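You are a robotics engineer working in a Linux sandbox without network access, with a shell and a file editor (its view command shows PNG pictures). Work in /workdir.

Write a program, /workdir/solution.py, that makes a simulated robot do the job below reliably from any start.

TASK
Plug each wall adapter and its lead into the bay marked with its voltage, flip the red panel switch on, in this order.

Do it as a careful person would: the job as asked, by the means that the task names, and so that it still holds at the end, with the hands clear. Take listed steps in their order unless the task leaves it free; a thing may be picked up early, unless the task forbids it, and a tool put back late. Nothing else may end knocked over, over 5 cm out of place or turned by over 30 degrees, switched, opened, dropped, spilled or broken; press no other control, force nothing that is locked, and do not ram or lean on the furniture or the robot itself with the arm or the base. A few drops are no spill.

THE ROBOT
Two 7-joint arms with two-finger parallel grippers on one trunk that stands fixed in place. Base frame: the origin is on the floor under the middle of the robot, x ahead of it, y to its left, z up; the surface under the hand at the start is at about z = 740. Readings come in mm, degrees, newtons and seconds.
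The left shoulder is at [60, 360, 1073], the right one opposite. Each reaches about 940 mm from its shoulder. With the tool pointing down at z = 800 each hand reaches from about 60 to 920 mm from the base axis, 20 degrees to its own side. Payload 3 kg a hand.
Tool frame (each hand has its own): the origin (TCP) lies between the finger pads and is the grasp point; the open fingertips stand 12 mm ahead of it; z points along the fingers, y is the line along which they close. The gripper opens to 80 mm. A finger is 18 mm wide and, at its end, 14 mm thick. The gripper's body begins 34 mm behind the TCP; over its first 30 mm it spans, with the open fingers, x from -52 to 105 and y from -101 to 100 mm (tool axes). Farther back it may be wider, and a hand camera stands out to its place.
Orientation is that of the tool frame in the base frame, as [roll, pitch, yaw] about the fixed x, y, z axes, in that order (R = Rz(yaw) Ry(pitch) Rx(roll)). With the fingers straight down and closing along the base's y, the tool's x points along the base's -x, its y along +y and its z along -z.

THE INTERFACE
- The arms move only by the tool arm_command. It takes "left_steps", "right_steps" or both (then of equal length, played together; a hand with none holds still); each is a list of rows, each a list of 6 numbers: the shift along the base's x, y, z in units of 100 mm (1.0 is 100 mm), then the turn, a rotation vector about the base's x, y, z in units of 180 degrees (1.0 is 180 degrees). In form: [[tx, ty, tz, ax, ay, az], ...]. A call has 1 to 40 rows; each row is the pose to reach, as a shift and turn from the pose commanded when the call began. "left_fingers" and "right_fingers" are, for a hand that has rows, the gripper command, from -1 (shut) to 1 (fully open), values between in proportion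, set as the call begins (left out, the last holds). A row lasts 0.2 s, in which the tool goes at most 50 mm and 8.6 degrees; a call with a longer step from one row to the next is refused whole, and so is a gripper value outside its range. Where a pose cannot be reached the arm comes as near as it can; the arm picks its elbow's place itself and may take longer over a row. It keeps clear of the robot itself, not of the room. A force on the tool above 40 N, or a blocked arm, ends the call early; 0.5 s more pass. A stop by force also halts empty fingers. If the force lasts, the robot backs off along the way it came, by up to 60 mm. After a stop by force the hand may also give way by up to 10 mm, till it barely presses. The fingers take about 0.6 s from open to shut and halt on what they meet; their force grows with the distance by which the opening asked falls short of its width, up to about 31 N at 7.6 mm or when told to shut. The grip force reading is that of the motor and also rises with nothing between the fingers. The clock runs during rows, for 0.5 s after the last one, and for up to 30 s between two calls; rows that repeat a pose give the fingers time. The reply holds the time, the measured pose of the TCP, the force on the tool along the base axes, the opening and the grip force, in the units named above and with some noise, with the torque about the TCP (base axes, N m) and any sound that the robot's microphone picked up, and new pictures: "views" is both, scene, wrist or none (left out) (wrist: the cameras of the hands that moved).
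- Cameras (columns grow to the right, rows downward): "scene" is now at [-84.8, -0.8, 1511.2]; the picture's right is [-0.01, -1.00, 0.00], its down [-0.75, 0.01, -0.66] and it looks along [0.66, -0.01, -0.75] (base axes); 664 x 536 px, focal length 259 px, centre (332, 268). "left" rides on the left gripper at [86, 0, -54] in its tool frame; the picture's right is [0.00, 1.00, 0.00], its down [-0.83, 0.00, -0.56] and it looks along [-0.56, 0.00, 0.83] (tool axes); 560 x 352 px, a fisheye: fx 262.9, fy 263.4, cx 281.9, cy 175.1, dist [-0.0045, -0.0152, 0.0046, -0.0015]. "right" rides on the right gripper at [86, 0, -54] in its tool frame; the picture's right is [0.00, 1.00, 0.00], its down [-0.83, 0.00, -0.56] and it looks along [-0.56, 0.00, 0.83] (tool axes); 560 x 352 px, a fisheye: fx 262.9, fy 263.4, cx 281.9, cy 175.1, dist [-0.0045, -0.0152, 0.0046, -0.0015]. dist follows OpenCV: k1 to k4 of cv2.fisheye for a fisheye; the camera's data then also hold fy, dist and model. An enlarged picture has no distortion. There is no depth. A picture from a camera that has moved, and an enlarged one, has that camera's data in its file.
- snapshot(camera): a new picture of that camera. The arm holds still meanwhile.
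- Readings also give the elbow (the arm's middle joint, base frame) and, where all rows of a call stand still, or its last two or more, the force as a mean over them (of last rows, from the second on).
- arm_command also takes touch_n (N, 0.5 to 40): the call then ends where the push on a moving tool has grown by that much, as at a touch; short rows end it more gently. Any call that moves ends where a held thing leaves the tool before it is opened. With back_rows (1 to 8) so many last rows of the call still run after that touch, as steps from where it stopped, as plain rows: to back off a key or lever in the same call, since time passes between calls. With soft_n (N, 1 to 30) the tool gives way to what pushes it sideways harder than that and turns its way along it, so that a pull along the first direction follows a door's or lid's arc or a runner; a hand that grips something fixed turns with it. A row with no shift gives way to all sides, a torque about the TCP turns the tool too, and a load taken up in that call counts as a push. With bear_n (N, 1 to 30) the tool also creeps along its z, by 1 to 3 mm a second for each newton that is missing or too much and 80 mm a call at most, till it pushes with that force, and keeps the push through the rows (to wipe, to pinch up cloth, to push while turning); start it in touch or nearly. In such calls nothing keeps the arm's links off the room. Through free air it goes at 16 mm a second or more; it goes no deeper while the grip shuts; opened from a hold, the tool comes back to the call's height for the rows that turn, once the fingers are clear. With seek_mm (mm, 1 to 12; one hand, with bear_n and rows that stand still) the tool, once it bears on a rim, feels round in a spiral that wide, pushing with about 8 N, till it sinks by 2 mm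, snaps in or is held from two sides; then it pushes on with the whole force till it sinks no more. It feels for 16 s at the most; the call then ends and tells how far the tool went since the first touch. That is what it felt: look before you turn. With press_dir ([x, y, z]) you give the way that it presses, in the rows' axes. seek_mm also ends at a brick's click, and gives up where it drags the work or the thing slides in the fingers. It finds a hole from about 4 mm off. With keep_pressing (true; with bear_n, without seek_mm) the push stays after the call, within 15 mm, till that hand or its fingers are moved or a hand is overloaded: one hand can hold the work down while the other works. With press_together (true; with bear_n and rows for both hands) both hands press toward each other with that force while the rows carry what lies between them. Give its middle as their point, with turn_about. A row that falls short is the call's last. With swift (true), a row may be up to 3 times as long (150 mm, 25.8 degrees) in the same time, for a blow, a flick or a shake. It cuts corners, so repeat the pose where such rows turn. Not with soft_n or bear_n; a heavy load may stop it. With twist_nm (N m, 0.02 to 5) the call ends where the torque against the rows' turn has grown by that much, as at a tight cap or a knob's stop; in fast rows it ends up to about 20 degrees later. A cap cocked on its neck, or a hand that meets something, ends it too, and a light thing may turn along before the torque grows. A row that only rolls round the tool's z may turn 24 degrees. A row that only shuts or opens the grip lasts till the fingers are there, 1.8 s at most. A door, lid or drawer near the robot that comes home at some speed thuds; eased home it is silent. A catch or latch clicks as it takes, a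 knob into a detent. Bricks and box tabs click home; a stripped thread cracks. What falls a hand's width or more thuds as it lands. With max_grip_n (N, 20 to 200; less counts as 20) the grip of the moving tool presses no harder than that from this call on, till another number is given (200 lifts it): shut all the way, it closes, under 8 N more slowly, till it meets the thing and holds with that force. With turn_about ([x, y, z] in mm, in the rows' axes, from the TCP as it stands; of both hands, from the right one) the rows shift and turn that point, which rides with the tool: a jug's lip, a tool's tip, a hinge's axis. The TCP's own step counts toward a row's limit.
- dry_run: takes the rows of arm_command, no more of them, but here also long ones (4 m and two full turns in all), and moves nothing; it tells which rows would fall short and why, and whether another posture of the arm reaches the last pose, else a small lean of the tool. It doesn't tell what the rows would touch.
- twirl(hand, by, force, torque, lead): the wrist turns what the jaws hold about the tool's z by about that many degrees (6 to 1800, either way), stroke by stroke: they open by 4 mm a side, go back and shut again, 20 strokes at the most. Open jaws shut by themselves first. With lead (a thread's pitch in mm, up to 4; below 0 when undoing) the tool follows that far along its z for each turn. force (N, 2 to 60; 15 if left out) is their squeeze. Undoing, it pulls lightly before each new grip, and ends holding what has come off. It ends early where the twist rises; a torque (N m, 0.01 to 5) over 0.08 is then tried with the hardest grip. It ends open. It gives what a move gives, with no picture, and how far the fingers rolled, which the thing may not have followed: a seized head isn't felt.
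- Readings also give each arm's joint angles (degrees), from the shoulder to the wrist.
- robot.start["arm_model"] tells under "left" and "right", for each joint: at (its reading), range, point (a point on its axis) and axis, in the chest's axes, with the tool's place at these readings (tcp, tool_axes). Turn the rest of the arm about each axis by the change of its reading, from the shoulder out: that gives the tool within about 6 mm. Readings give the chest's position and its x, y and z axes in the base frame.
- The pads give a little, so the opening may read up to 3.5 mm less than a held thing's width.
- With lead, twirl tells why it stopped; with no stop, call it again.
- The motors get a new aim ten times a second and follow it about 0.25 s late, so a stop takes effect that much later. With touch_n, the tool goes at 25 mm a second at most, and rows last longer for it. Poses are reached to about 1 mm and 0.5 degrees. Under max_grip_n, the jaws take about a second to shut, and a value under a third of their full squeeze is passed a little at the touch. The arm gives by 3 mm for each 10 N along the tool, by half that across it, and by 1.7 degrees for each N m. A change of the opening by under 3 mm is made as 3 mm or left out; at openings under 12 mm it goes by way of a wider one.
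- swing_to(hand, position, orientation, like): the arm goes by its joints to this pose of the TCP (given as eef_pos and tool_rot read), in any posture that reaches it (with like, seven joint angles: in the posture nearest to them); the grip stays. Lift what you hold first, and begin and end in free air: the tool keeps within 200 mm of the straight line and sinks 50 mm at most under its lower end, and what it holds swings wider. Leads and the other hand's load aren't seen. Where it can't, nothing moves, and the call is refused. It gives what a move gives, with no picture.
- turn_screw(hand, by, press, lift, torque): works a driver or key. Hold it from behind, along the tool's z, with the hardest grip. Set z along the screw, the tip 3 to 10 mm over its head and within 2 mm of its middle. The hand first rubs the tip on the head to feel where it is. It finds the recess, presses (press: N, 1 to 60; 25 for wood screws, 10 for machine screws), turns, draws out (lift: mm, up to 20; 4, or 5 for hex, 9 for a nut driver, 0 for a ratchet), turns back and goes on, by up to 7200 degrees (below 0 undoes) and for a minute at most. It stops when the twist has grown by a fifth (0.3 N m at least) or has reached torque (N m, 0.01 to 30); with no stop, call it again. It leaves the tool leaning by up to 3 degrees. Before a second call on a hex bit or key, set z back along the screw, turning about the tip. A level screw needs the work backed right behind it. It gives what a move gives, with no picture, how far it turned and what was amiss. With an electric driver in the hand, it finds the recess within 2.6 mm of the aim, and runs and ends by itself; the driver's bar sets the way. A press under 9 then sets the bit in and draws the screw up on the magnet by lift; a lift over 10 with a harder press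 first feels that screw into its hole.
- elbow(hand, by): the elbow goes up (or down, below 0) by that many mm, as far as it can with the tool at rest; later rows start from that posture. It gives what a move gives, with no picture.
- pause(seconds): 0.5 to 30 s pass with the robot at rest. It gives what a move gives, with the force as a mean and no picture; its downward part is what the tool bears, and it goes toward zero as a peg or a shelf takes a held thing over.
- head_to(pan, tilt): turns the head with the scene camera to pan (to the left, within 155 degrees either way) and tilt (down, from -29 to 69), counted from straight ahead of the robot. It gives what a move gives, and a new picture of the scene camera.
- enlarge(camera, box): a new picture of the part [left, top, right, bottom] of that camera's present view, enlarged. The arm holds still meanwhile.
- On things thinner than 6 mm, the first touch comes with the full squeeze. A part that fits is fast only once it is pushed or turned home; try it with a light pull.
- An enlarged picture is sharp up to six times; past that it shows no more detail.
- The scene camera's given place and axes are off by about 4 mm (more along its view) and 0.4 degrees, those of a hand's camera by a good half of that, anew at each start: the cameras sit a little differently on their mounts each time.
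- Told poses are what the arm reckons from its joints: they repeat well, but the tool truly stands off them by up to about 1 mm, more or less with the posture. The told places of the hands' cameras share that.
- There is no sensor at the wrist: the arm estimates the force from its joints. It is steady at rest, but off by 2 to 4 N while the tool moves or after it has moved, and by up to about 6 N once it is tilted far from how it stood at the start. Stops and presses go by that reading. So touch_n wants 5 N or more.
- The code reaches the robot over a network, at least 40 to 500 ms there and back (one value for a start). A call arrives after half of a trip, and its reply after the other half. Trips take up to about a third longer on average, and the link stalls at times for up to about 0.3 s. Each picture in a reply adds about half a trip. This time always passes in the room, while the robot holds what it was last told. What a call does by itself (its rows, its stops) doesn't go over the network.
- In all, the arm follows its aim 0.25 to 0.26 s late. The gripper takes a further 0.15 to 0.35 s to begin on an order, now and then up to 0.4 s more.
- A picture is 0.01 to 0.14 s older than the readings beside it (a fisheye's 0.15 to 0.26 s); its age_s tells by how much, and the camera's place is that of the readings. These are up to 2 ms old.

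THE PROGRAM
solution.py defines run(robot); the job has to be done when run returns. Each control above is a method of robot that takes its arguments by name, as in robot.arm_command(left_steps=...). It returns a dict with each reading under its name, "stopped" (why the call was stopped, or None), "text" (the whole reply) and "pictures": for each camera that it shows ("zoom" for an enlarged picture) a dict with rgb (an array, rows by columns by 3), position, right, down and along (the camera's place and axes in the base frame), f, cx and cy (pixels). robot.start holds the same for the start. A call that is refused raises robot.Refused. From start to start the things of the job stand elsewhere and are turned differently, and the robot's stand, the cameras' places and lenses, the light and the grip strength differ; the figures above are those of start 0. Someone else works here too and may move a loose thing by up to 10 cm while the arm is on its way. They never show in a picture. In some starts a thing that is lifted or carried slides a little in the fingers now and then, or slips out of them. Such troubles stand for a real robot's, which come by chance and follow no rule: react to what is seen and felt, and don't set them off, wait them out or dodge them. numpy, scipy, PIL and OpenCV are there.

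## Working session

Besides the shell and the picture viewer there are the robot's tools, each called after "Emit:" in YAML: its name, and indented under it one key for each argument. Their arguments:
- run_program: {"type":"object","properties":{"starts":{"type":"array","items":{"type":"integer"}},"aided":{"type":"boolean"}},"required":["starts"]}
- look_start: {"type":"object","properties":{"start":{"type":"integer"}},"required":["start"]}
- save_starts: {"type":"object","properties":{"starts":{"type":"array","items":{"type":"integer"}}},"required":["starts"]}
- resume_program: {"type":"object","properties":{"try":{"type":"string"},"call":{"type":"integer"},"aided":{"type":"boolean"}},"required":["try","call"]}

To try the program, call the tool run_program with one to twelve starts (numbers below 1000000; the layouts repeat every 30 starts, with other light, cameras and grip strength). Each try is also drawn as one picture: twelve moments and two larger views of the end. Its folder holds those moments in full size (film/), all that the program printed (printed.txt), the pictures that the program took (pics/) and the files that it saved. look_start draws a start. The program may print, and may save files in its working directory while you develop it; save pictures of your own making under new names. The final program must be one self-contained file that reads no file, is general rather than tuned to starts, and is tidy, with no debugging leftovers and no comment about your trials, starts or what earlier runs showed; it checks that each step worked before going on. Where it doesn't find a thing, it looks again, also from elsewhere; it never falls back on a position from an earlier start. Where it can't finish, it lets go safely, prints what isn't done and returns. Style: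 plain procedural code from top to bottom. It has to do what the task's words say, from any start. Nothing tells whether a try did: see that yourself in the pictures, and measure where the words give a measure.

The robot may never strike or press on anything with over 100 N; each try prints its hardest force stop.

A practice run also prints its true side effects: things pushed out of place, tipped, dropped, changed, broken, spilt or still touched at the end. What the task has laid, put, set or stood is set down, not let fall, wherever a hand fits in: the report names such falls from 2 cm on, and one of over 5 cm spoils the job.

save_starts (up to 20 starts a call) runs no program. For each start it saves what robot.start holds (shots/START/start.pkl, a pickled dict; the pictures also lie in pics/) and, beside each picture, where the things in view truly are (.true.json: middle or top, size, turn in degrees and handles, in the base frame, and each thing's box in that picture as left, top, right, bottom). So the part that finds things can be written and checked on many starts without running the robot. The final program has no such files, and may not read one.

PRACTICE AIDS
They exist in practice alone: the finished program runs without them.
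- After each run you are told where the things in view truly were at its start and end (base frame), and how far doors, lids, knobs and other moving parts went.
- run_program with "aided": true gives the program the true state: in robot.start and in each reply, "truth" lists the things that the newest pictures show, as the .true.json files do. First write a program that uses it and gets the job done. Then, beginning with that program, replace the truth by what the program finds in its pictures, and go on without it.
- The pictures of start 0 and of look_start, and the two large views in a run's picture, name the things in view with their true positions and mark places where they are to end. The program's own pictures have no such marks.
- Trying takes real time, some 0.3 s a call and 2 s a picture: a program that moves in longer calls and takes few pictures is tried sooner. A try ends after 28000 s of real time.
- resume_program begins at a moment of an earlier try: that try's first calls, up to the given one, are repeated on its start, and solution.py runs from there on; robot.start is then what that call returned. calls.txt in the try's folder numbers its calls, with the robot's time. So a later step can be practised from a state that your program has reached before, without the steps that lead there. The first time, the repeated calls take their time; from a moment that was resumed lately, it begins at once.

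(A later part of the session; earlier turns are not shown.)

```bash
cd /workdir && cat src/c_act.py
```

```text
# ---------------------------------------------------------------- moving and looking

TOOL_TO_HAND = np.diag([1.0, -1.0, -1.0, 1.0])
SIDE = {"left": 1, "right": -1}
MIDDLE_Y = 290.0
SWING_Z = TABLE + 195.0
NEAREST_X = -270.0
LIFT = 37.0
SEATED_X = {"adapter": -33.0, "plug": -14.0}
LEAD_CLEARANCE = {"adapter": 6.0, "plug": 2.4}


class Trouble(Exception):
    """A step didn't work."""


def told_pose(world, hand):
    """The hand's pose in the base frame, from the last readings."""
    T = pose(*world["reply"][hand + "_eef_pos"])
    T[:3, :3] = Rotation.from_euler("xyz", world["reply"][hand + "_tool_rot"], degrees=True).as_matrix()
    return T @ TOOL_TO_HAND


def where(world, hand):
    return inv(world[hand]["frame"]) @ told_pose(world, hand)


def raised(T, z):
    return pose(z=z - T[2, 3]) @ T


def rows_to(start, goals, step):
    """The rows that lead from the start through the goals on straight lines."""
    last = start
    rows = []
    for goal in goals:
        distance, angle = apart(goal, last)
        count = max(1, math.ceil(distance / step), math.ceil(angle / 7.5))
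        turn = Rotation.from_matrix(goal[:3, :3] @ last[:3, :3].T).as_rotvec()
        for share in np.arange(1, count + 1) / count:
            shift = last[:3, 3] + share * (goal[:3, 3] - last[:3, 3]) - start[:3, 3]
            turned = Rotation.from_rotvec(share * turn) * Rotation.from_matrix(last[:3, :3] @ start[:3, :3].T)
            rows.append(np.r_[shift / 100, turned.as_rotvec() / math.pi].round(6).tolist())
        last = goal
    return rows


def move(robot, world, hand, *goals, step=40.0, rest=0, opening=None, **guards):
    """Take the hand through the goals and let it rest for so many rows. Without a guard, it has to arrive."""
    aims = [world[hand]["frame"] @ goal for goal in goals]
    rows = rows_to(world[hand]["aim"], aims + aims[-1:] * rest, step)
    if len(rows) > 40 and len(goals) > 1:
        move(robot, world, hand, goals[0], step=step, opening=opening, **guards)
        return move(robot, world, hand, *goals[1:], step=step, rest=rest, **guards)
    fingers = {} if opening is None else {hand + "_fingers": opening / 40.0 - 1}
    reply = world["reply"] = robot.arm_command(**{hand + "_steps": rows}, **fingers, **guards)
    world[hand]["aim"] = told_pose(world, hand) if reply["stopped"] or "bear_n" in guards else aims[-1]
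    distance, angle = apart(where(world, hand), goals[-1])
    if reply["stopped"] and "left the tool" in reply["stopped"]:
        raise Trouble("it slipped out of the fingers")
    if not guards and (reply["stopped"] or distance > 8 or angle > 4):
        raise Trouble(f"the {hand} hand ended {distance:.0f} mm and {angle:.0f} degrees off: {reply['stopped']}")
    return reply


def lower(robot, world, hand, goal):
    """Go down to the goal, gently at the end, and tell whether the hand got there."""
    for _ in range(2):
        height = where(world, hand)[2, 3] - goal[2, 3]
        move(robot, world, hand, *[pose(z=z) @ goal for z in (3, 2, 1) if z < height], goal, rest=1, touch_n=9)
        if apart(where(world, hand), goal)[0] < 2.0:
            return True
    return False


def set_fingers(robot, world, hand, opening):
    """Open or shut the fingers where the hand stands, and tell how wide they are then."""
    world["reply"] = robot.arm_command(**{hand + "_steps": [[0.0] * 6], hand + "_fingers": opening / 40.0 - 1})
    if world["reply"]["stopped"]:
        world[hand]["aim"] = told_pose(world, hand)
    return world["reply"][hand + "_width"]


def posture_for(hand, aim):
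    """Joint angles with the elbow turned out, which leave the wrist room for the work below this pose."""
    out = SIDE[hand] * aim[1, 3] / 500
    return [-20 - 85 * out, 58, 58, 135, -125, 60 - 35 * out, -60 - 55 * out]


def swing(robot, world, hand, goal, like=None):
    """Take the empty hand up and over everything to the goal: by its joints into a good posture, else straight."""
    now = where(world, hand)
    if now[2, 3] < SWING_Z - 10:
        move(robot, world, hand, raised(now, SWING_Z))
    aim = world[hand]["frame"] @ goal
    turn = Rotation.from_matrix((aim @ TOOL_TO_HAND)[:3, :3]).as_euler("xyz", degrees=True)
    try:
        world["reply"] = robot.swing_to(hand=hand, position=aim[:3, 3].tolist(), orientation=turn.tolist(),
                                        like=[float(angle) for angle in like or posture_for(hand, aim)])
    except robot.Refused:
        return move(robot, world, hand, goal)
    world[hand]["aim"] = told_pose(world, hand)
    if world["reply"]["stopped"] or apart(world[hand]["aim"], aim)[0] > 20:
        raise Trouble(f"the {hand} hand didn't arrive: {world['reply']['stopped']}")


def travel(robot, world, hand, goal, opening=None):
    """Take the empty hand to the goal: straight if it is close by, else over the top of everything."""
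    if apart(where(world, hand), goal)[0] > 60:
        swing(robot, world, hand, raised(goal, max(goal[2, 3], SWING_Z)))
    move(robot, world, hand, goal, rest=1, opening=opening)


def park(robot, world, hand):
    """Take the hand up and aside, out of the scene camera's way."""
    swing(robot, world, hand, inv(world[hand]["frame"]) @ pose(620, 400 * SIDE[hand], TABLE + 300, 0, 15))


def enlarge(robot, world, name, points):
    """An enlarged picture of these points, from the scene camera or from a hand's."""
    view = dict(world[name]["view"])
    carrier = told_pose(world, name) if name in HANDS else np.eye(4)
    view["T"] = inv(world[name]["frame"]) @ carrier @ view["T"] @ nudge(world[name]["mount"])
    size = np.array(view["rgb"].shape[1::-1])
    pixels = np.clip(project(view, points), 0, size)
    half = np.maximum(np.ptp(pixels, axis=0) / 2, 45)
    middle = np.clip((pixels.min(0) + pixels.max(0)) / 2, half, size - half)
    box = [int(round(edge)) for edge in (*(middle - half), *(middle + half))]
    return robot.enlarge(camera=name, box=box)["pictures"]["zoom"]


def look(robot, world, name, points):
    """The same, in the panel's frame, with its pixels classified and the pose that its hand had."""
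    eye = world[name]
    cam = camera(enlarge(robot, world, name, points), eye["frame"], eye["mount"])
    cam["hand"] = cam["T"] @ inv(eye["view"]["T"] @ nudge(eye["mount"]))
    return classify(cam, eye["mat"], world["palette"])


def look_at(robot, world, hand, key, T, margin):
    half = TIP[key[0]] * np.array([0.8, 0.5]) + margin
    return look(robot, world, hand, apply(T, grid([-half[0], half[0]], [-half[1], half[1]], [0, 14])))


def half_of_table(side):
    """The corners of the left or right half of the mat and of the panel's face."""
    ys = MIDDLE_Y + side * np.array([-45, 390])
    return np.r_[grid([-350], ys, [TABLE]), grid([0], ys, [TABLE + 124])]


# ---------------------------------------------------------------- getting one's bearings

def find_panel(robot, world):
    """Find the panel with the scene camera and read the bays' colours; turn the head if it doesn't show."""
    picture = robot.start["pictures"]["scene"]
    for turn in (None, (0, 45), (25, 45), (-25, 45), (0, 30), (0, 60)):
        if turn:
            world["reply"] = robot.head_to(pan=turn[0], tilt=turn[1])
            picture = world["reply"]["pictures"]["scene"]
        score, frame = match_panel(camera(picture), np.arange(400, 950, 8), np.arange(-750, 250, 5), range(-18, 19, 3))
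        if score < 0.65:
            continue
        world["scene"] = {"view": camera(picture), "frame": frame, "mount": np.zeros(6)}
        pictures = [enlarge(robot, world, "scene", half_of_table(side)) for side in (1, -1)]
        found = calibrate(pictures, frame)
        if found:
            world["scene"].update(found)
            world["palette"] = read_palette([camera(p, found["frame"], found["mount"]) for p in pictures], found["mat"])
            return
    raise Trouble("the panel wasn't found")


def prepare_hand(robot, world, hand):
    """Look at the sockets with the hand's camera from two sides: that tells how the camera sits."""
    start = told_pose({"reply": robot.start}, hand)
    world[hand] = {"view": camera(robot.start["pictures"][hand], start), "aim": start,
                   "frame": world["scene"]["frame"], "mount": np.zeros(6)}
    for y in MIDDLE_Y + SIDE[hand] * np.array([150, 90, 200]):
        holes = grid([0], y + np.array([-150, 0, 150]), HOLE_Z + np.array([-25, 30]))
        swing(robot, world, hand, pose(-110, y, SWING_Z, 180, -20), list(robot.start[hand + "_joint angles"]))
        move(robot, world, hand, pose(-110, y, TABLE + 140, 180, -20), rest=2)
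        pictures = [enlarge(robot, world, hand, holes)]
        move(robot, world, hand, *[pose(-110, y, SWING_Z + 15, SIDE[hand] * yaw) for yaw in (170, 90, 30)])
        swing(robot, world, hand, pose(-110, y, SWING_Z, 0, 25))
        move(robot, world, hand, pose(-160, y, TABLE + 110, 0, 45), rest=2)
        pictures.append(enlarge(robot, world, hand, holes))
        found = calibrate(pictures, world[hand]["frame"])
        if found:
            world[hand].update(found)
            move(robot, world, hand, pose(-110, y, SWING_Z, 0, 25))
            return park(robot, world, hand)
    raise Trouble(f"the {hand} hand's camera didn't find the sockets")


def take_stock(world, cams):
    """Add what the pictures show of the things that aren't found yet: first in their sockets, then on the mat."""
    things = world["things"]
    for key in KEYS:
        if key in things:
            continue
        T = in_socket(max(cams, key=lambda cam: in_view(cam, apply(home(key), grid([-50, 20], [-30, 30], [0]))).sum()), key)
        if T is None:
            adapters = [T for (kind, _), T in things.items() if kind == "adapter"]
            (score, T), cam = max(((search(cam, key, adapters), cam) for cam in cams), key=lambda found: found[0][0])
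            T = locate(cam, key, T, 2.5, 6) if score > 0.4 else None
        elif T[0, 3] > SEATED_X[key[0]]:
            world["plugged"].add(key)
        if T is not None:
            things[key] = T


def survey(robot, world):
    """Find all things anew with the scene camera, and those that it misses with the hands' cameras."""
    world["things"], world["plugged"] = {}, set()
    world["survey"] = [look(robot, world, "scene", half_of_table(side)) for side in (1, -1)]
    take_stock(world, world["survey"])
    for hand, out in itertools.product(HANDS, (60, 250)):
        if len(world["things"]) < len(KEYS):
            y = MIDDLE_Y + SIDE[hand] * out
            travel(robot, world, hand, pose(-130, y, TABLE + 200, 0, 10), opening=80)
            take_stock(world, [look(robot, world, hand, grid([-300, 0], [y - 150, y + 150], [TABLE]))])
            park(robot, world, hand)


# ---------------------------------------------------------------- handling

def choose_hand(world, key, goes_in):
    """The hand on whose side the job lies, unless the thing is turned too far for its wrist."""
    T = world["things"][("plug", key[1]) if key[0] == "lead" else key]
    y = (T[1, 3] + home(key)[1, 3]) / 2 if goes_in else T[1, 3]
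    left = apply(world["scene"]["frame"], [0, y, 0])[1] > 0
    if abs(yaw_of(T)) > 55:
        left = yaw_of(T) > 0
    return "left" if left else "right"


def choose_grip(world, key, cams):
    """The best free grip on a thing, with the fingertips off the leads if that can be; after a miss, another one."""
    kind = key[0]
    T = world["things"][key]
    options = []
    for rank, (grip, hit) in enumerate(possible_grips(key, T, world["things"], 0.01)):
        under = footprint(kind, T, grip[0, 3] + np.arange(-6, 14), np.arange(WIDTH[kind] / 2 + 4, OPENING[kind] / 2 + 15))
        if not hit:
            options.append((0.01 * rank + black_share(cams, under) * (kind == "plug"), grip))
    if not options:
        raise Trouble("there is no room for the hand")
    return sorted(options, key=lambda option: option[0])[world["tries"][key] // 2 % len(options)][1]


def approach(robot, world, hand, key):
    """Take the open hand over the thing, look closely, and tell the pose at which to grip it."""
    things = world["things"]
    for _ in range(3):
        expected = things[key]
        above = pose(z=62) @ expected @ choose_grip(world, key, world["survey"])
        travel(robot, world, hand, above, opening=OPENING[key[0]])
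        cam = look_at(robot, world, hand, key, expected, 30)
        T = locate(cam, key, expected, 24, 32)
        if T is None:
            raise Trouble("it isn't where it was")
        things[key] = T
        distance, angle = apart(T, expected)
        if distance < 6 and angle < 10:
            break
    return T @ choose_grip(world, key, [cam])


def take(robot, world, hand, key):
    """Grip the thing, higher up if a lead gets caught, and see how it sits: world["held"], in the hand's frame."""
    kind = key[0]
    goal = approach(robot, world, hand, key)
    move(robot, world, hand, pose(z=34) @ goal)
    for higher, slack in ((0, 1.0), (LEAD_CLEARANCE[kind], 2.0)):
        if not lower(robot, world, hand, pose(z=higher) @ goal) and where(world, hand)[2, 3] > goal[2, 3] + LEAD_CLEARANCE[kind]:
            raise Trouble("the fingers met something on the way down")
        width = set_fingers(robot, world, hand, 0)
        if -1.0 < width - WIDTH[kind] < slack:
            break
        set_fingers(robot, world, hand, OPENING[kind])
    else:
        raise Trouble(f"the fingers shut to {width} mm")
    cam = look_at(robot, world, hand, key, world["things"][key], 8)
    T = between_fingers(cam, key, pose(*world["things"][key][:3, 3], yaw_of(cam["hand"])))
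    if T is None:
        raise Trouble("it doesn't show between the fingers")
    world["held"] = inv(cam["hand"]) @ T
    world["gripped"] = cam, T


def between_fingers(cam, key, T):
    """Locate a thing that is gripped near T. The fingers set a plug straight, and hide a part of it."""
    if key[0] == "adapter":
        return locate(cam, key, T, 6, 8)
    score, T = best_place(cam, key, T, [0, 1, 5], 8, 0)
    x, y, _ = apply(inv(T), cam["hand"][:3, 3])
    return fit_edges(cam, key, T @ pose(y=y), [3, 1, 0, 0, 0, 0], x + 11) if score > 0.35 else None


def check_hold(robot, world, hand, key):
    """See how the thing sits in the fingers now, as it may have slid."""
    cam = look_at(robot, world, hand, key, where(world, hand) @ world["held"], 8)
    T = cam["hand"] @ world["held"]
    if key[0] == "adapter":
        T, misfit = follow_label(*world["gripped"], cam, T)
        T = T if misfit < 0.3 else None
    else:
        T = between_fingers(cam, key, T)
    if T is None:
        raise Trouble("it doesn't show between the fingers")
    world["held"] = inv(cam["hand"]) @ T


def carry(robot, world, hand, goal):
    """Carry the held thing low over the others to above the goal, going sideways well clear of the sockets."""
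    now = where(world, hand)
    end = raised(goal, max(goal[2, 3], now[2, 3] + LIFT) if now[2, 3] < TABLE + 30 else now[2, 3])
    start = raised(now, end[2, 3])
    path = [start, end]
    if abs(end[1, 3] - start[1, 3]) > 5 or apart(start, end)[1] > 5:
        path[1:1] = [pose(min(LANE_X - T[0, 3], 0)) @ T for T in (start, end)]
    move(robot, world, hand, *path, step=25, rest=1)


def let_go(robot, world, hand, kind):
    """Open the fingers a little and lift them off."""
    set_fingers(robot, world, hand, OPENING[kind])
    world["held"] = None
    now = where(world, hand)
    move(robot, world, hand, pose(z=20) @ now, raised(now, max(now[2, 3] + 30, SWING_Z)))


def set_down(robot, world, hand, kind):
    """Lower the held thing till it lies, and let it go."""
    now = where(world, hand)
    lower(robot, world, hand, pose(z=LYING_Z[kind] + 0.8 - (now @ world["held"])[2, 3]) @ now)
    let_go(robot, world, hand, kind)


def set_aside(robot, world, hand, key):
    """Set the held thing down on a free spot."""
    spot = free_spot(world, key, inv(world["held"]))
    if spot is None:
        raise Trouble("there is no free spot on the mat")
    carry(robot, world, hand, spot @ inv(world["held"]))
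    set_down(robot, world, hand, key[0])


def plug_in(robot, world, hand, key):
    """Push the held thing into its socket, feeling round for the holes if it doesn't slide in at once."""
    kind = key[0]
    length = TIP[kind] + HOME_X[kind]

    def hand_at(depth):
        return home(key) @ pose(depth - length) @ inv(world["held"])

    def depth():
        return (where(world, hand) @ world["held"])[0, 3] + TIP[kind]

    carry(robot, world, hand, hand_at(-25 if kind == "adapter" else -50))
    check_hold(robot, world, hand, key)
    move(robot, world, hand, raised(hand_at(-5), where(world, hand)[2, 3]), hand_at(-5), step=15, rest=2)
    heard = move(robot, world, hand, hand_at(7), step=1.5, touch_n=11)["text"]
    if depth() < 4.3:
        heard += move(robot, world, hand, inv(world[hand]["frame"]) @ world[hand]["aim"], rest=9, bear_n=13,
                      seek_mm=5, press_dir=world[hand]["frame"][:3, 0].tolist())["text"]
    if depth() < 3.5:
        raise Trouble("it didn't find the socket")
    goal = pose(length - depth() + (8 if kind == "adapter" else 4.5)) @ where(world, hand)
    heard += move(robot, world, hand, goal, step=4, rest=2, touch_n=38)["text"]
    move(robot, world, hand, where(world, hand), touch_n=38)
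    if "snap" not in heard:
        check_hold(robot, world, hand, key)
        if depth() < length - 1.2:
            raise Trouble(f"it stopped {length - depth():.1f} mm short")
    let_go(robot, world, hand, kind)


def place_to_pinch(world, key, cam):
    """The hand's pose for pinching a plug's lead where it lies free and runs toward the panel."""
    options = []
    for i, (T, clear) in enumerate(trace_lead(cam, world["things"]["plug", key[1]])):
        grip = next((grip for grip, hit in possible_grips(key, T, world["things"], 3) if not hit), None)
        if grip is not None and clear > 0.5 and T[0, 3] > NEAREST_X + 30 and abs(yaw_of(T)) < 60:
            crowd = black_share([cam], footprint("lead", T, np.arange(-12, 13), np.arange(4, 23)))
            options.append((i + 500 * crowd + 30 * grip[2, 0], T @ grip))
    if not options:
        raise Trouble("no free stretch of it shows")
    return min(options, key=lambda option: option[0])[1]


def pull_lead(robot, world, hand, key):
    """Draw a plug that the hand can't get at away from the panel by its lead."""
    plug = world["things"]["plug", key[1]]
    region = grid(plug[0, 3] + np.array([-200, 25]), plug[1, 3] + np.array([-90, 90]), [TABLE])
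    travel(robot, world, hand, pose(plug[0, 3] - 10, plug[1, 3], TABLE + 155, 0, 10), opening=80)
    cam = look(robot, world, hand, region)
    found = locate(cam, ("plug", key[1]), plug, 12, 20)
    plug = world["things"]["plug", key[1]] = plug if found is None else found
    goal = place_to_pinch(world, key, cam)
    move(robot, world, hand, raised(goal, TABLE + 155), pose(z=34) @ goal, opening=OPENING["lead"])
    if not lower(robot, world, hand, goal):
        raise Trouble("the fingers met something on the way down")
    width = set_fingers(robot, world, hand, 0)
    if not 0.7 < width < 5:
        raise Trouble(f"the fingers shut to {width} mm")
    x, y, z = goal[:3, 3]
    lean = math.degrees(math.asin(goal[2, 0]))
    end = pose(max(x - max(plug[0, 3] - LANE_X, 40), NEAREST_X), y, z + 4, 0, lean)
    move(robot, world, hand, pose(z=4) @ goal, end, touch_n=12)
    let_go(robot, world, hand, "lead")


def holds(world, hand, kind):
    return world["held"] is not None and world["reply"][hand + "_width"] > WIDTH[kind] - 3


def recover(robot, world, hand, key):
    """Get the hand free after a trouble: what it holds goes to a free spot, or else straight down."""
    kind = key[0]
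    try:
        if holds(world, hand, kind):
            now = where(world, hand)
            move(robot, world, hand, pose(min(-(now @ world["held"])[0, 3] - TIP[kind] - 15, 0)) @ now, touch_n=35)
            return set_aside(robot, world, hand, key)
    except Trouble:
        if holds(world, hand, kind):
            return set_down(robot, world, hand, kind)
    let_go(robot, world, hand, kind)


def do_job(robot, world, key, goes_in):
    """Plug one thing in, set it aside or pull it clear. Whatever happens, the hand ends empty and parked."""
    hand = choose_hand(world, key, goes_in)
    try:
        if key[0] == "lead":
            pull_lead(robot, world, hand, key)
        else:
            take(robot, world, hand, key)
            (plug_in if goes_in else set_aside)(robot, world, hand, key)
    except (Trouble, robot.Refused) as trouble:
        print(f"Trouble with {name_of(key)}: {trouble}")
        recover(robot, world, hand, key)
    park(robot, world, hand)


def name_of(key):
    return f"the {key[0]} for bay {key[1] + 1} from the switch"


# ---------------------------------------------------------------- the switch

def switch_cap(angle):
    """The middle of the switch's red cap, with the lever raised by this angle."""
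    return np.array([-27 * math.cos(math.radians(angle)), 0, PIVOT_Z + 27 * math.sin(math.radians(angle))])


def switch_is_on(robot, world):
    cam = look(robot, world, "scene", grid([-60, 0], [-60, 60], [TABLE, TABLE + 124]))
    off, on = (sample(cam, cam["rgb"], switch_cap(angle) + grid([0], [-2, 0, 2], [-2, 0, 2])).mean(0) + 10
               for angle in (-25, 25))
    return on[0] > 1.5 * on[1:].max() and off[0] < 1.5 * off[1:].max()


def flip_switch(robot, world, end):
    """Pinch the red cap and lift it along its arc to this angle, from where it snaps on."""
    hand = "right"
    arc = [pose(*switch_cap(angle), 0, 30) for angle in np.linspace(-25, end, 5)]
    travel(robot, world, hand, pose(z=35) @ arc[0], opening=26)
    move(robot, world, hand, arc[0], touch_n=9)
    if 7 < set_fingers(robot, world, hand, 0) < 14:
        move(robot, world, hand, *arc[1:], step=2, touch_n=25)
    set_fingers(robot, world, hand, 26)
    park(robot, world, hand)


# ---------------------------------------------------------------- the job

def run(robot):
    world = {"reply": robot.start, "plugged": set(), "tries": collections.Counter(), "bay": None, "held": None}
    most, switched = 0, False
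    try:
        find_panel(robot, world)
        for hand in HANDS:
            prepare_hand(robot, world, hand)
        survey(robot, world)
        for _ in range(60):
            job = next_job(world)
            if job is None:
                break
            do_job(robot, world, *job)
            survey(robot, world)
            world["tries"][job[0]] += 1
            if len(world["plugged"]) > most:
                most = len(world["plugged"])
                world["tries"].clear()
        for end in (19, 22, 25):
            if len(world["plugged"]) == len(KEYS) and not switched:
                flip_switch(robot, world, end)
                switched = switch_is_on(robot, world)
    except (Trouble, robot.Refused) as trouble:
        print("Stopped:", trouble)
    for key in KEYS:
        if key not in world["plugged"]:
            print(f"Not done: {name_of(key)} isn't plugged in")
    print("Done: all is plugged in and the switch is on" if switched else "Not done: the switch isn't on")
```

```bash
cd /workdir && cat src/d_dbg.py; ls dev; ls; ls runs 2>/dev/null | tail -30
```

```text
# ---- development logging (not part of the final program)
import pickle, time, traceback
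_LOG = open("log.txt", "w")
_W = {}
_INJECT = 0.0
_LIMIT = 950
_NAMES = ['19', '15', '12', '9', '5']
def _k(key): return key[0][0].upper() + _NAMES[key[1]] if isinstance(key, tuple) else key
def _p(T):
    if T is None: return "None"
    e = Rotation.from_matrix(T[:3, :3]).as_euler("ZYX", degrees=True)
    return "(%.1f %.1f %.1f y%.1f l%.1f r%.1f)" % (*T[:3, 3], e[0], -e[1], e[2])
def _log(*a):
    print(*a, file=_LOG, flush=True)
class _Robot:
    def __init__(self, r):
        self._r = r; self.start = r.start; self.Refused = r.Refused; self.n = 0
    def __getattr__(self, name):
        f = getattr(self._r, name)
        def call(**kw):
            self.n += 1
            try:
                rep = f(**kw)
            except self.Refused as e:
                _log(self.n, name, "REFUSED", e); raise
            extra = [l for l in rep.get("text", "").split("\n") if l and not l.startswith(("left", "right", "time", "chest", "head", "picture", "stops so far"))]
            extra = [l.replace("the force on the tool changed by as much as was asked; the commanded pose now lies on the row's line, as far along as the tool got", "TOUCH") for l in extra]
            hand = kw.get("hand") or ("left" if "left_steps" in kw else "right" if "right_steps" in kw else _W.get("hand"))
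            _W["hand"] = hand
            if hand and hand + "_eef_pos" in rep and hand in _W["w"]:
                T = inv(_W["w"][hand]["frame"]) @ told_pose({"reply": rep}, hand)
                _W["t"] = rep["time_s"]
                _log(" ", self.n, "t%.0f" % rep["time_s"], name[:3], hand[0], _p(T), "F", rep[hand + "_ft_force"], "w", rep[hand + "_width"], "q", [int(q) for q in rep[hand + "_joint angles"]], {k: v for k, v in kw.items() if "steps" not in k and k != "hand"} or "", extra or "")
            else:
                _log(" ", self.n, name, {k: v for k, v in kw.items() if "steps" not in k}, extra if name == "dry_run" else "")
            if "truth" in rep: _W["truth"] = rep["truth"]
            return rep
        return call
def _wrap(name, after):
    f = globals()[name]
    def g(*a, **kw):
        r = f(*a, **kw)
        after(r, *a)
        return r
    globals()[name] = g
def _save(world):
    _W.setdefault("states", []).append((_W["robot"].n, {k: (v.copy() if isinstance(v, dict) else set(v) if isinstance(v, set) else v) for k, v in world.items() if k not in ("survey", "reply", "left", "right", "scene", "gripped")}))
    pickle.dump({"states": _W["states"], "cal": {n: {k: (dict(v, rgb=v["rgb"].astype(np.uint8)) if k == "view" else v) for k, v in world[n].items()} for n in ("left", "right", "scene")}}, open("states.pkl", "wb"))
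def _sv(r, robot, world):
    _log("SURVEY", " ".join("%s%s(%.1f %.1f %.0f)" % (_k(k), "*" if k in world["plugged"] else "^" if T[2, 3] > 770 else "", T[0, 3], T[1, 3] - (home(k)[1, 3] if T[2, 3] > 770 else 0), yaw_of(T)) for k, T in world["things"].items()), "MISSING " + str([_k(k) for k in KEYS if k not in world["things"]]) if len(world["things"]) < 10 else "")
    _save(world)
_wrap("survey", _sv)
_wrap("next_job", lambda r, world: _log("JOB", r and (_k(r[0]), r[1:]), "for", _NAMES[world["bay"]] if r else ""))
_wrap("calibrate", lambda r, *a: _log("CAL", r and (_p(r["frame"]), np.round(r["mount"], 2))))
_WORDS = ["nineteen", "fifteen", "twelve", "nine", "five"]
def _true(world, hand, key):
    tr = _W.get("truth") or []
    for t in (tr.get("things", []) if isinstance(tr, dict) else tr):
        if t["name"] == _WORDS[key[1]] + " volt " + ("wall adapter" if key[0] == "adapter" else "barrel plug"):
            return "true %s yaw %s tilt %s" % (np.round(apply(inv(world[hand]["frame"]), t["centre"]), 1), t.get("yaw"), t.get("tilt"))
    return ""
_look = look
def look(robot, world, name, points):
    cam = _W["cam"] = _look(robot, world, name, points)
    return cam
_wrap("take", lambda r, robot, world, hand, key: _log("TAKEN", _k(key), _p(world["gripped"][1]), "grip", _p(inv(world["held"])), "was", _p(world["things"][key]), _true(world, hand, key)))
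def _hold(r, robot, world, hand, key):
    _log("HOLD", _k(key), _p(_W["cam"]["hand"] @ world["held"]), "grip", _p(inv(world["held"])), _true(world, hand, key))
    if _INJECT and _rng.random() < _INJECT:
        e = _rng.uniform(0, 6.28); e = 2.5 * np.cos(e), 2.5 * np.sin(e)
        world["held"] = world["held"] @ pose(0, *e); _log("INJECT", np.round(e, 1))
_wrap("check_hold", _hold)
_rng = np.random.default_rng()
_move = move
def move(robot, world, hand, *goals, **kw):
    try:
        return _move(robot, world, hand, *goals, **kw)
    finally:
        _log("      off", np.round(where(world, hand)[:3, 3] - goals[-1][:3, 3], 1), "%.1f" % apart(where(world, hand), goals[-1])[1], "rest", kw.get("rest", 0))
_next_job = next_job
def next_job(world):
    if _W.get("t", 0) > _LIMIT:
        _log("LIMIT"); print("LIMIT; plugged", len(world["plugged"])); world["plugged"] = set(KEYS); return None
    return _next_job(world)
_wrap("switch_is_on", lambda r, *a: _log("SWITCH", r))
_wrap("free_spot", lambda r, *a: _log("SPOT", _p(r)))
_find_panel = find_panel
def find_panel(robot, world):
    _W["w"] = world
    return _find_panel(robot, world)
_print = print
def print(*a, **kw):
    if "file" not in kw: _print("!!", *a, file=_LOG, flush=True)
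    if not str(a[0]).startswith("Not done: the a") and not str(a[0]).startswith("Not done: the p"): _print(*a, **kw)
_run = run
def run(robot):
    _W["robot"] = _Robot(robot)
    try:
        _run(_W["robot"])
    except Exception:
        print(traceback.format_exc())
F.pkl
base.py
cal.pkl
calib.py
cam.py
data.py
kin.py
ld.py
lg.py
m.png
m1.png
m2.png
m_scene.png
mont.py
pairs.pkl
pairs.py
pk.py
prog.py
rows22.pkl
sv.py
t1.py
t10.py
t11.py
t12.py
t13.py
t14.py
t15.py
t16.py
t17.py
t18.py
t19.py
t2.py
t20.py
t21.py
t22.py
t3.py
t4.py
t5.py
t6.py
t7.py
t8.py
t9.py
dev
mk.sh
pics
runs
shots
solution.py
src
src_v1
src_v2
src_v3
start0
010_start39
010_start4
010_start40
010_start41
010_start42
010_start8
011_start1
011_start13
011_start15
011_start19
011_start2
011_start37
011_start39
011_start40
011_start41
011_start42
011_start5
011_start8
012_start30
012_start31
012_start32
012_start33
012_start43
012_start44
012_start47
012_start66
012_start67
012_start69
012_start70
012_start72
```

```bash
cd /workdir && cp -r src src_v4 && cat dev/lg.py dev/ld.py dev/kin.py dev/t22.py dev/pk.py dev/sv.py
```

```text
"""compact log: lg.py RUN [from to] [-j]   (-j: jobs, surveys and troubles only)"""
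import sys,re
a=[x for x in sys.argv[1:] if x[0]!='-']
L=open(f'runs/{a[0]}/log.txt').read().split('\n');lo,hi=(int(a[1]),int(a[2])) if len(a)>1 else (0,1e9)
n=0;out=[];last={}
for l in L:
    m=re.match(r'\s+(\d+) ',l)
    if m:n=int(m[1])
    if l.startswith('SURVEY'):
        now=dict((k,(s,[float(v) for v in p.split()])) for k,s,p in re.findall(r'([AP]\d+)([*^]?)\(([^)]*)\)',l))
        ch=[k for k in now if k not in last or now[k][0]!=last[k][0] or max(abs(x-y) for x,y in zip(now[k][1],last[k][1]))>(3 if now[k][0] else 6)]
        l='SV@%d '%n+' '.join('%s%s(%s)'%(k,now[k][0],' '.join('%.0f'%v for v in now[k][1])) for k in ch)+(' '+l[l.index('MISSING'):] if 'MISSING' in l else '');last=now
    if not lo<=n<=hi or "enlarge {'camera': 'scene'" in l or 'Not done' in l: continue
    if '-j' in sys.argv and not l.startswith(('SV','JOB','!!','LIMIT','SWITCH')): continue
    if l.strip().startswith('off') and out: out[-1]+=' '+re.sub(r'\s+',' ',l.strip()).split(' rest')[0];continue
    if l.strip().startswith('off'):continue
    if 'enlarge' in l: l=l.split('{')[0]
    if ' swi ' in l: l=l.split('{')[0]+(l.split('}')[1] if '}' in l else '')
    l=re.sub(r"'(left|right)_fingers': [-\d.]+","f",l).replace(', ',' ').replace("'",'')
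    if '-q' not in sys.argv: l=re.sub(r' q \[[^]]*\]','',l)
    l=re.sub(r'press_dir: \[[^]]*\]','',l).replace('(the readings are from after the stop); the commanded pose is now the measured one','').replace(' from the switch','').replace('Trouble with the ','')
    if l.startswith('JOB') and out and '-j' in sys.argv: out[-1]+='  -> '+l[4:].replace('(False,)','aside').replace('(True,)','IN').replace('(','').replace(')','');continue
    out.append(l.strip())
print('\n'.join(x[:250] for x in out))
"""helpers: load a logged hand picture as the program saw it"""
import sys,pickle,json,re,cv2,numpy as np
sys.path.insert(0,'/workdir/dev')
from pk import pics
import prog as P
from numpy.linalg import inv
_c={}
def state(run):
    if run not in _c:
        st=pickle.load(open(f'/workdir/runs/{run}/states.pkl','rb'))
        for _,w in st['states']: w.pop('gripped',None)
        _c[run]=st
    return _c[run]
def load(f):
    j=json.load(open(f.replace('.png','.json'))); j['rgb']=cv2.imread(f)[...,::-1]; return j
def cam_at(run,call,name):
    st=state(run); eye=st['cal'][name]
    cam=P.camera(load(pics(run)[call]),eye['frame'],eye['mount'])
    cam['hand']=cam['T']@inv(eye['view']['T']@P.nudge(eye['mount']))
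    return P.classify(cam,eye['mat'],st['states'][0][1]['palette'])
def world_at(run,call):
    return [w for n,w in state(run)['states'] if n<=call][-1]
import pickle,sys,numpy as np
sys.path.insert(0,'dev')
from prog import *
S=pickle.load(open('shots/0/start.pkl','rb'));AM=S['arm_model'];CH=np.array([0,0,1073.])
def fk(hand,q):
    m=AM[hand];T=np.eye(4);pts=[]
    for a,p,q0,qi in zip(m['axis'],m['point'],m['at'],q):
        pts.append(apply(T,p)+CH)
        R=np.eye(4);R[:3,:3]=Rotation.from_rotvec(np.array(a)/norm(a)*(qi-q0),degrees=True).as_matrix();R[:3,3]=p-R[:3,:3]@p
        T=T@R
    E=np.eye(4);E[:3,:3]=np.array(m['tool_axes']).T;E[:3,3]=m['tcp']
    T=T@E;T[:3,3]+=CH
    return T@TOOL_TO_HAND,np.array(pts)
def ik(hand,T,like,w=np.ones(7)):
    lo,hi=np.array(AM[hand]['range']).T
    def e(q):
        F=fk(hand,q)[0]
        return np.r_[F[:3,3]-T[:3,3],Rotation.from_matrix(F[:3,:3]@T[:3,:3].T).as_rotvec(degrees=True)*3,0.02*w*(q-like)]
    r=least_squares(e,np.clip(like,lo+1,hi-1),bounds=(lo,hi))
    return r.x,norm(r.fun[:6])
def smin(hand,q):
    F0=fk(hand,q)[0];J=[]
    for i in range(7):
        d=np.zeros(7);d[i]=0.1;F=fk(hand,q+d)[0]
        J.append(np.r_[(F[:3,3]-F0[:3,3])/300,Rotation.from_matrix(F[:3,:3]@F0[:3,:3].T).as_rotvec()]/np.radians(.1))
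    return np.linalg.svd(np.array(J))[1][-1]
def manifold(hand,T,q,n=60,sign=1,step=12):
    out=[]
    def e(q):
        F=fk(hand,q)[0]
        return np.r_[(F[:3,3]-T[:3,3])/5,Rotation.from_matrix(F[:3,:3]@T[:3,:3].T).as_rotvec(degrees=True)]
    last=None
    for i in range(n):
        for _ in range(3):
            r=e(q);J=np.array([(e(q+d*.01)-r)/.01 for d in np.eye(7)]).T
            q=q-np.linalg.pinv(J)@r
        out.append(q)
        v=np.linalg.svd(J)[2][-1]
        if last is None: v*=-np.sign(v[0])*sign
        elif v@last<0: v=-v
        last=v;q=q+step*v
    return out
"""in_socket score stats over surveys; seated = plugged in the last state and not yet before"""
from ld import *
import glob,os,collections
rows=[]
for d in sorted(glob.glob('/workdir/runs/01[012]_*')):
    run=os.path.basename(d)
    if not os.path.exists(d+'/states.pkl'): continue
    st=state(run)['states']
    sc=[int(l.split()[0]) for l in open(d+'/log.txt') if "enlarge {'camera': 'scene'" in l]
    for n,w in [st[0],st[len(st)//2],st[-1]]:
        c=max(x for x in sc if x<=n)
        cams=[cam_at(run,c-1,'scene'),cam_at(run,c,'scene')]
        for key in P.KEYS:
            cam=max(cams,key=lambda cam:P.in_view(cam,P.apply(P.home(key),P.grid([-50,20],[-30,30],[0]))).sum())
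            s,T=P.best_place(cam,key,P.home(key)@P.pose(-3),[0,1,5],6,6)
            g=P.grid
            def read(image,*parts): return P.sample(cam,image,P.apply(T,np.concatenate(parts))).mean()
            col,b=cam['classes'][key[1]],cam['classes'][P.BLACK]; fl=g(np.arange(-20,13,4),[-9,9],[0])
            rows.append((run,n,key,key in w['plugged'],float(s),T[0,3],read(col,g([3.5,5.5,7.5],[-3.5,0,3.5],[3])),read(b,g([-2,-6,-10],[-3,0,3],[2]),g([-14,-17,-20],[0],[1])),read(b,fl),read(col,fl)))
pickle.dump(rows,open('/workdir/dev/rows22.pkl','wb'))
for key in P.KEYS:
    for pl in (True,False):
        v=np.array([r[4:] for r in rows if r[2]==key and r[3]==pl])
        print(key,pl,len(v),'score',np.percentile(v[:,0],[0,10,50,90,100]).round(2),'x',np.percentile(v[:,1],[0,50,100]).round(1) if pl else '',np.percentile(v[:,2:],[0,50],axis=0).round(2).tolist() if pl and key[0]=='plug' else '')
for r in rows:
    if r[2][0]=='plug' and not r[3] and r[4]>0.25: print(r[:3],np.round(r[4:],2))
"""pk.py RUN call call ...: montage of the pictures taken at these calls"""
import sys,re,glob,subprocess,os
def pics(run):
    calls=[int(l.split()[0]) for l in open(f'runs/{run}/log.txt') if re.match(r'\s+\d+ enlarge',l)]
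    files=sorted(glob.glob(f'runs/{run}/pics/*_zoom.png'),key=lambda f:int(os.path.basename(f).split('_')[0]))
    return dict(zip(calls,files))
if __name__=='__main__':
    p=pics(sys.argv[1]); a=sys.argv[2:]
    opts=[x for i,x in enumerate(a) if x.startswith('-') or (i and a[i-1].startswith('-'))]
    cs=[x for i,x in enumerate(a) if not(x.startswith('-') or (i and a[i-1].startswith('-')))]
    subprocess.run(['python3','dev/mont.py',*[p[int(c)] for c in cs],*opts])
"""sv.py RUN call...: plan views (panel frame) of the surveys ending at these calls"""
import sys,pickle,json,cv2,numpy as np
sys.path.insert(0,'dev')
from pk import pics
from mont import mont
import prog as P
def load(f):
    j=json.load(open(f.replace('.png','.json'))); j['rgb']=cv2.imread(f)[...,::-1]; return j
def plan(run,call,ys=(-110,690),xs=(-370,30),s=1.0,z=750):
    st=pickle.load(open(f'runs/{run}/states.pkl','rb')); cal=st['cal']['scene']; p=pics(run)
    out=0
    call=max(int(l.split()[0]) for l in open(f'runs/{run}/log.txt') if "enlarge {'camera': 'scene'" in l and int(l.split()[0])<=call)
    X,Y=np.meshgrid(np.arange(xs[1],xs[0],-1/s),np.arange(ys[1],ys[0],-1/s),indexing='ij')
    pts=np.stack([X,Y,0*X+z],-1)
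    for c,m in ((call-1,Y>=290),(call,Y<290)):
        j=load(p[c]); cam=P.camera(j,cal['frame'],cal['mount'])
        out=out+P.sample(cam,cam['rgb'],pts)*m[...,None]
    im=np.clip(out,0,255).astype(np.uint8)[...,::-1].copy(); im=cv2.convertScaleAbs(im,alpha=1.25)
    cv2.putText(im,f'{run[4:]} @{call}',(5,im.shape[0]-6),0,0.5,(0,255,255),1)
    return im
if __name__=='__main__':
    ims=[];run=None;ys=(-110,690)
    for a in sys.argv[1:]:
        if a=='L':ys=(260,700)
        elif a=='R':ys=(-110,330)
        elif '_' in a: run=a
        else: ims.append(plan(run,int(a),ys))
    mont(ims,'dev/m.png',2 if ys[1]-ys[0]>500 else 4,w=ims[0].shape[1])
```

```bash
cd /workdir && python3 dev/lg.py 012_start70 60 135 | cut -c1-260
```

```text
60 t96 arm r (-158.0 57.6 757.0 y-0.1 l25.0 r-0.2) F [-0.4 1.1 -0.4] w 17.9 {f}
61 t98 arm r (-157.7 57.1 934.7 y-0.0 l24.9 r-0.2) F [-0.9 0.4 -1.5] w 17.9 off [ 0.3 -0.5 -0.3] 0.1
62 t100 swi r (-73.3 -112.9 1040.2 y0.3 l15.0 r-0.1) F [0.2 1.4 -1.6] w 17.9
SV@64 P19(-145 59 -35)
JOB (A19 (True,)) for 19
65 t104 swi r (-122.1 183.8 934.9 y37.6 l29.9 r0.1) F [1.4 0.4 0.0] w 17.9
66 t106 arm r (-122.9 183.5 820.0 y38.2 l30.3 r-0.2) F [-1.3 0.1 -0.6] w 52.8 {f} off [-0.4 -0.2 -0.4] 0.4
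67 enlarge
68 t107 arm r (-123.7 183.3 792.3 y38.2 l30.3 r-0.2) F [-0.6 1.6 0.3] w 52.8 off [-1. 0.2 -0.1] 0.4
69 t110 arm r (-123.3 183.1 758.4 y38.2 l30.3 r-0.2) F [-1.3 0.2 0.1] w 52.8 {touch_n: 9} off [-0.6 0. 0. ] 0.4
70 t111 arm r (-123.3 183.1 758.4 y38.2 l30.3 r-0.2) F [-1.3 0.0 0.0] w 41.8 {f}
71 enlarge
TAKEN A19 (-114.3 189.9 754.0 y37.5 l-0.0 r0.0) grip (-11.8 -0.0 4.3 y0.7 l30.1 r-0.2) was (-114.8 189.3 754.0 y38.0 l-0.0 r0.0)
72 t115 arm r (-86.7 112.7 795.5 y1.1 l30.1 r-0.5) F [0.4 0.0 -2.5] w 41.8 off [-0.4 -0.3 0.1] 0.3
73 enlarge
HOLD A19 (-75.5 112.5 791.2 y0.2 l-0.0 r-0.4) grip (-11.8 -0.0 4.3 y0.7 l30.0 r-0.2)
74 t117 arm r (-66.8 113.0 784.0 y1.1 l30.1 r-0.5) F [0.4 1.0 -1.9] w 41.8 off [-0.5 0. -0.3] 0.3
75 t119 arm r (-54.7 113.1 784.2 y1.0 l30.1 r-0.5) F [-4.0 0.9 -3.0] w 41.8 {touch_n: 11} off [-0.4 0.1 -0.1] 0.3
76 t121 arm r (-40.4 113.3 784.4 y0.6 l29.9 r-0.4) F [-19.8 -2.7 -1.3] w 41.8 {touch_n: 38} [heard: snap] off [-6.1 0.2 0.2] 0.4
77 t122 arm r (-40.4 113.2 784.2 y0.7 l30.1 r-0.4) F [-3.5 0.2 -1.9] w 41.8 {touch_n: 38} off [-0. -0.1 -0.2] 0.2
78 t123 arm r (-40.5 113.3 784.2 y0.7 l30.1 r-0.4) F [-2.7 1.5 -1.7] w 52.8 {f}
79 t125 arm r (-40.8 113.0 934.7 y0.7 l30.1 r-0.4) F [0.3 0.1 -0.8] w 52.8 off [-0.3 -0.3 -0.3] 0.0
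80 t127 swi r (-73.8 -113.2 1040.1 y0.1 l15.0 r0.2) F [2.0 2.1 0.9] w 52.8
SV@82 A19*(-30 0 -0)
JOB (P19 (True,)) for 19
83 t132 swi r (-147.7 63.3 934.8 y-40.1 l24.9 r-0.0) F [-2.4 2.6 -1.2] w 52.8
84 t133 arm r (-147.2 63.5 818.4 y-40.1 l24.9 r-0.0) F [1.4 2.2 0.2] w 17.9 {f} off [0.3 0.1 0.6] 0.1
85 enlarge
86 t135 arm r (-149.2 64.5 790.2 y-39.3 l24.8 r-0.0) F [-0.2 1.1 -0.4] w 17.9 off [0.1 0.1 0.4] 0.2
87 t137 arm r (-148.9 64.4 756.1 y-39.3 l24.8 r0.1) F [-0.2 0.8 -0.1] w 17.9 {touch_n: 9} off [ 0.4 -0. 0.3] 0.2
88 t138 arm r (-148.9 64.5 756.1 y-39.1 l25.2 r-0.3) F [0.0 1.5 0.4] w 9.9 {f}
89 enlarge
TAKEN P19 (-144.5 61.9 745.6 y-39.3 l-0.0 r0.0) grip (-5.5 -1.3 10.7 y0.2 l25.1 r-0.5) was (-145.1 60.9 745.6 y-39.2 l-0.0 r0.0)
90 t142 arm r (-78.1 59.5 793.0 y0.3 l25.2 r-0.7) F [-0.8 0.9 0.0] w 9.9 off [-0.2 -0.2 -0.1] 0.2
91 enlarge
HOLD P19 (-73.3 58.9 782.5 y-0.0 l0.0 r-0.3) grip (-5.4 0.5 10.7 y0.2 l25.1 r-0.5)
92 t144 arm r (-32.9 61.3 790.7 y0.2 l25.2 r-0.7) F [-0.8 -0.3 -1.0] w 9.9 off [-0.1 -0.2 -0. ] 0.3
93 t147 arm r (-22.2 61.6 791.5 y0.3 l25.2 r-0.6) F [-6.2 -0.2 1.9] w 9.9 {touch_n: 11} off [-1.4 0.1 0.8] 0.2
94 t148 arm r (-21.0 62.1 791.7 y0.1 l24.5 r-0.7) F [-26.4 -4.1 2.0] w 9.9 {touch_n: 38} off [-7.1 0.5 0.2] 0.7
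95 t149 arm r (-21.0 62.0 791.7 y-0.0 l24.6 r-0.7) F [-0.3 1.5 -1.8] w 9.9 {touch_n: 38} off [-0. -0.1 0. ] 0.1
96 enlarge
!! plug for bay 1: it doesnt show between the fingers
97 t151 arm r (-42.7 61.6 792.2 y0.1 l24.6 r-0.7) F [-1.9 1.0 0.1] w 9.9 {touch_n: 35} off [ 0. -0.4 0.5] 0.1
SPOT (-150.0 58.0 745.6 y0.0 l-0.0 r0.0)
98 t153 arm r (-155.4 58.4 792.5 y0.4 l25.1 r-0.4) F [0.8 1.8 0.8] w 9.9 off [-0.1 -0.1 0.3] 0.2
99 t156 arm r (-155.2 58.0 758.2 y0.4 l25.1 r-0.4) F [-0.1 -0.4 4.0] w 9.9 {touch_n: 9} off [ 0.2 -0.4 1.1] 0.0
100 t157 arm r (-155.2 58.4 758.1 y0.4 l25.1 r-0.3) F [-0.5 0.0 3.8] w 18.2 {f}
101 t159 arm r (-155.5 58.5 935.6 y0.4 l25.1 r-0.4) F [-1.2 -0.7 -0.4] w 17.9 off [-0.3 0.1 0.6] 0.1
102 t160 swi r (-73.4 -112.9 1040.1 y0.1 l15.0 r-0.0) F [-0.8 3.2 -0.3] w 17.9
SV@104
JOB (P19 (True,)) for 19
105 t166 swi r (-151.6 64.6 934.7 y-38.1 l25.0 r0.2) F [-0.3 0.8 0.3] w 17.9
106 t167 arm r (-151.8 64.7 817.9 y-38.1 l25.0 r-0.1) F [-0.2 0.3 -0.2] w 17.9 {f} off [-0. 0.1 0.1] 0.1
107 enlarge
108 t168 arm r (-155.6 66.0 790.0 y-35.4 l24.9 r-0.2) F [-1.8 2.1 1.0] w 17.9 off [-0.5 -0.3 0.2] 0.3
109 t171 arm r (-155.2 66.1 756.0 y-35.4 l24.9 r-0.2) F [-1.0 0.7 0.3] w 17.9 {touch_n: 9} off [-0.1 -0.2 0.2] 0.3
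110 t172 arm r (-155.2 66.2 756.2 y-35.4 l24.9 r-0.2) F [-1.1 1.5 0.1] w 10.3 {f}
111 enlarge
TAKEN P19 (-151.2 63.0 745.6 y-35.5 l-0.0 r0.0) grip (-5.6 -0.0 10.7 y0.2 l24.8 r-0.4) was (-150.6 63.1 745.6 y-35.3 l-0.0 r0.0)
112 t175 arm r (-78.4 61.3 793.2 y-0.0 l25.0 r-0.5) F [-2.0 1.1 -0.1] w 10.3 off [-0.3 0.3 0. ] 0.3
113 enlarge
HOLD P19 (-73.5 61.3 782.4 y-0.2 l-0.0 r-0.2) grip (-5.7 -0.0 10.7 y0.2 l24.8 r-0.4)
114 t177 arm r (-33.4 61.1 791.4 y-0.1 l24.9 r-0.4) F [-0.2 1.0 1.5] w 10.3 off [-0.2 0.1 0.7] 0.3
115 t180 arm r (-23.3 61.3 791.9 y-0.1 l24.9 r-0.5) F [-4.3 0.0 1.1] w 10.3 {touch_n: 11} off [-2.1 0.3 1.2] 0.4
116 t181 arm r (-21.2 61.9 793.5 y-0.1 l24.5 r-0.5) F [-20.5 -1.4 4.5] w 10.3 {touch_n: 38} off [-7. 0.6 1.6] 0.4
117 t182 arm r (-22.2 62.0 794.4 y-0.1 l24.4 r-0.5) F [-3.2 0.1 0.3] w 10.3 {touch_n: 38} off [-1. 0.1 0.9] 0.1
118 enlarge
!! plug for bay 1: it doesnt show between the fingers
119 t184 arm r (-43.4 61.7 794.5 y-0.1 l24.5 r-0.5) F [-0.7 2.6 0.7] w 10.3 {touch_n: 35} off [-0.3 -0.3 0.1] 0.1
SPOT (-150.0 58.0 745.6 y0.0 l-0.0 r0.0)
120 t186 arm r (-155.8 57.8 795.3 y-0.1 l24.7 r-0.4) F [0.5 2.6 -2.3] w 10.3 off [-0.1 -0.2 0.8] 0.3
121 t189 arm r (-155.9 57.3 758.1 y-0.1 l24.7 r-0.4) F [0.2 3.3 0.7] w 10.3 {touch_n: 9} off [-0.1 -0.5 0.9] 0.0
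122 t190 arm r (-155.9 57.3 758.0 y-0.2 l24.7 r-0.3) F [0.8 3.4 1.8] w 18.6 {f}
123 t192 arm r (-156.6 57.4 935.9 y-0.1 l24.7 r-0.4) F [-0.6 -0.3 -1.4] w 18.2 off [-0.7 0.1 0.9] 0.1
124 t194 swi r (-73.5 -112.1 1039.1 y-0.0 l14.9 r-0.1) F [0.7 0.3 -0.7] w 18.2
SV@126 P19(-143 62 -65)
JOB (L19 (False,)) for 19
127 t198 swi r (-152.4 62.9 935.0 y0.1 l10.2 r-0.2) F [-0.5 2.4 -0.6] w 18.2
128 t201 arm r (-152.8 60.2 894.8 y-0.2 l9.7 r0.4) F [-0.5 1.8 -0.5] w 79.4 {f} off [-0.1 -1.5 -0.2] 0.5
129 enlarge
130 t203 arm r (-238.3 98.6 787.1 y3.2 l-0.5 r0.1) F [1.8 2.1 -0.5] w 14.1 {f} off [-1. -1.5 0.2] 0.6
131 t206 arm r (-237.4 98.6 753.6 y3.2 l-0.4 r0.1) F [-0.2 -0.1 -1.0] w 14.1 {touch_n: 9} off [-0.1 -1.5 0.7] 0.5
132 t207 arm r (-237.5 98.7 752.5 y3.2 l-0.4 r0.1) F [0.3 0.3 -1.0] w 1.9 {f}
133 t209 arm r (-270.8 98.7 757.3 y0.2 l-0.1 r0.1) F [2.7 3.7 0.0] w 1.9 {touch_n: 12} off [-0.8 -1.4 0.4] 0.2
134 t210 arm r (-270.8 98.7 757.4 y-0.2 l-0.1 r0.1) F [2.0 3.7 -0.1] w 14.1 {f}
135 t212 arm r (-271.0 97.3 934.8 y-0.2 l-0.0 r0.2) F [1.1 1.5 -0.9] w 14.1 off [-0.2 -1.4 -0.2] 0.1
```

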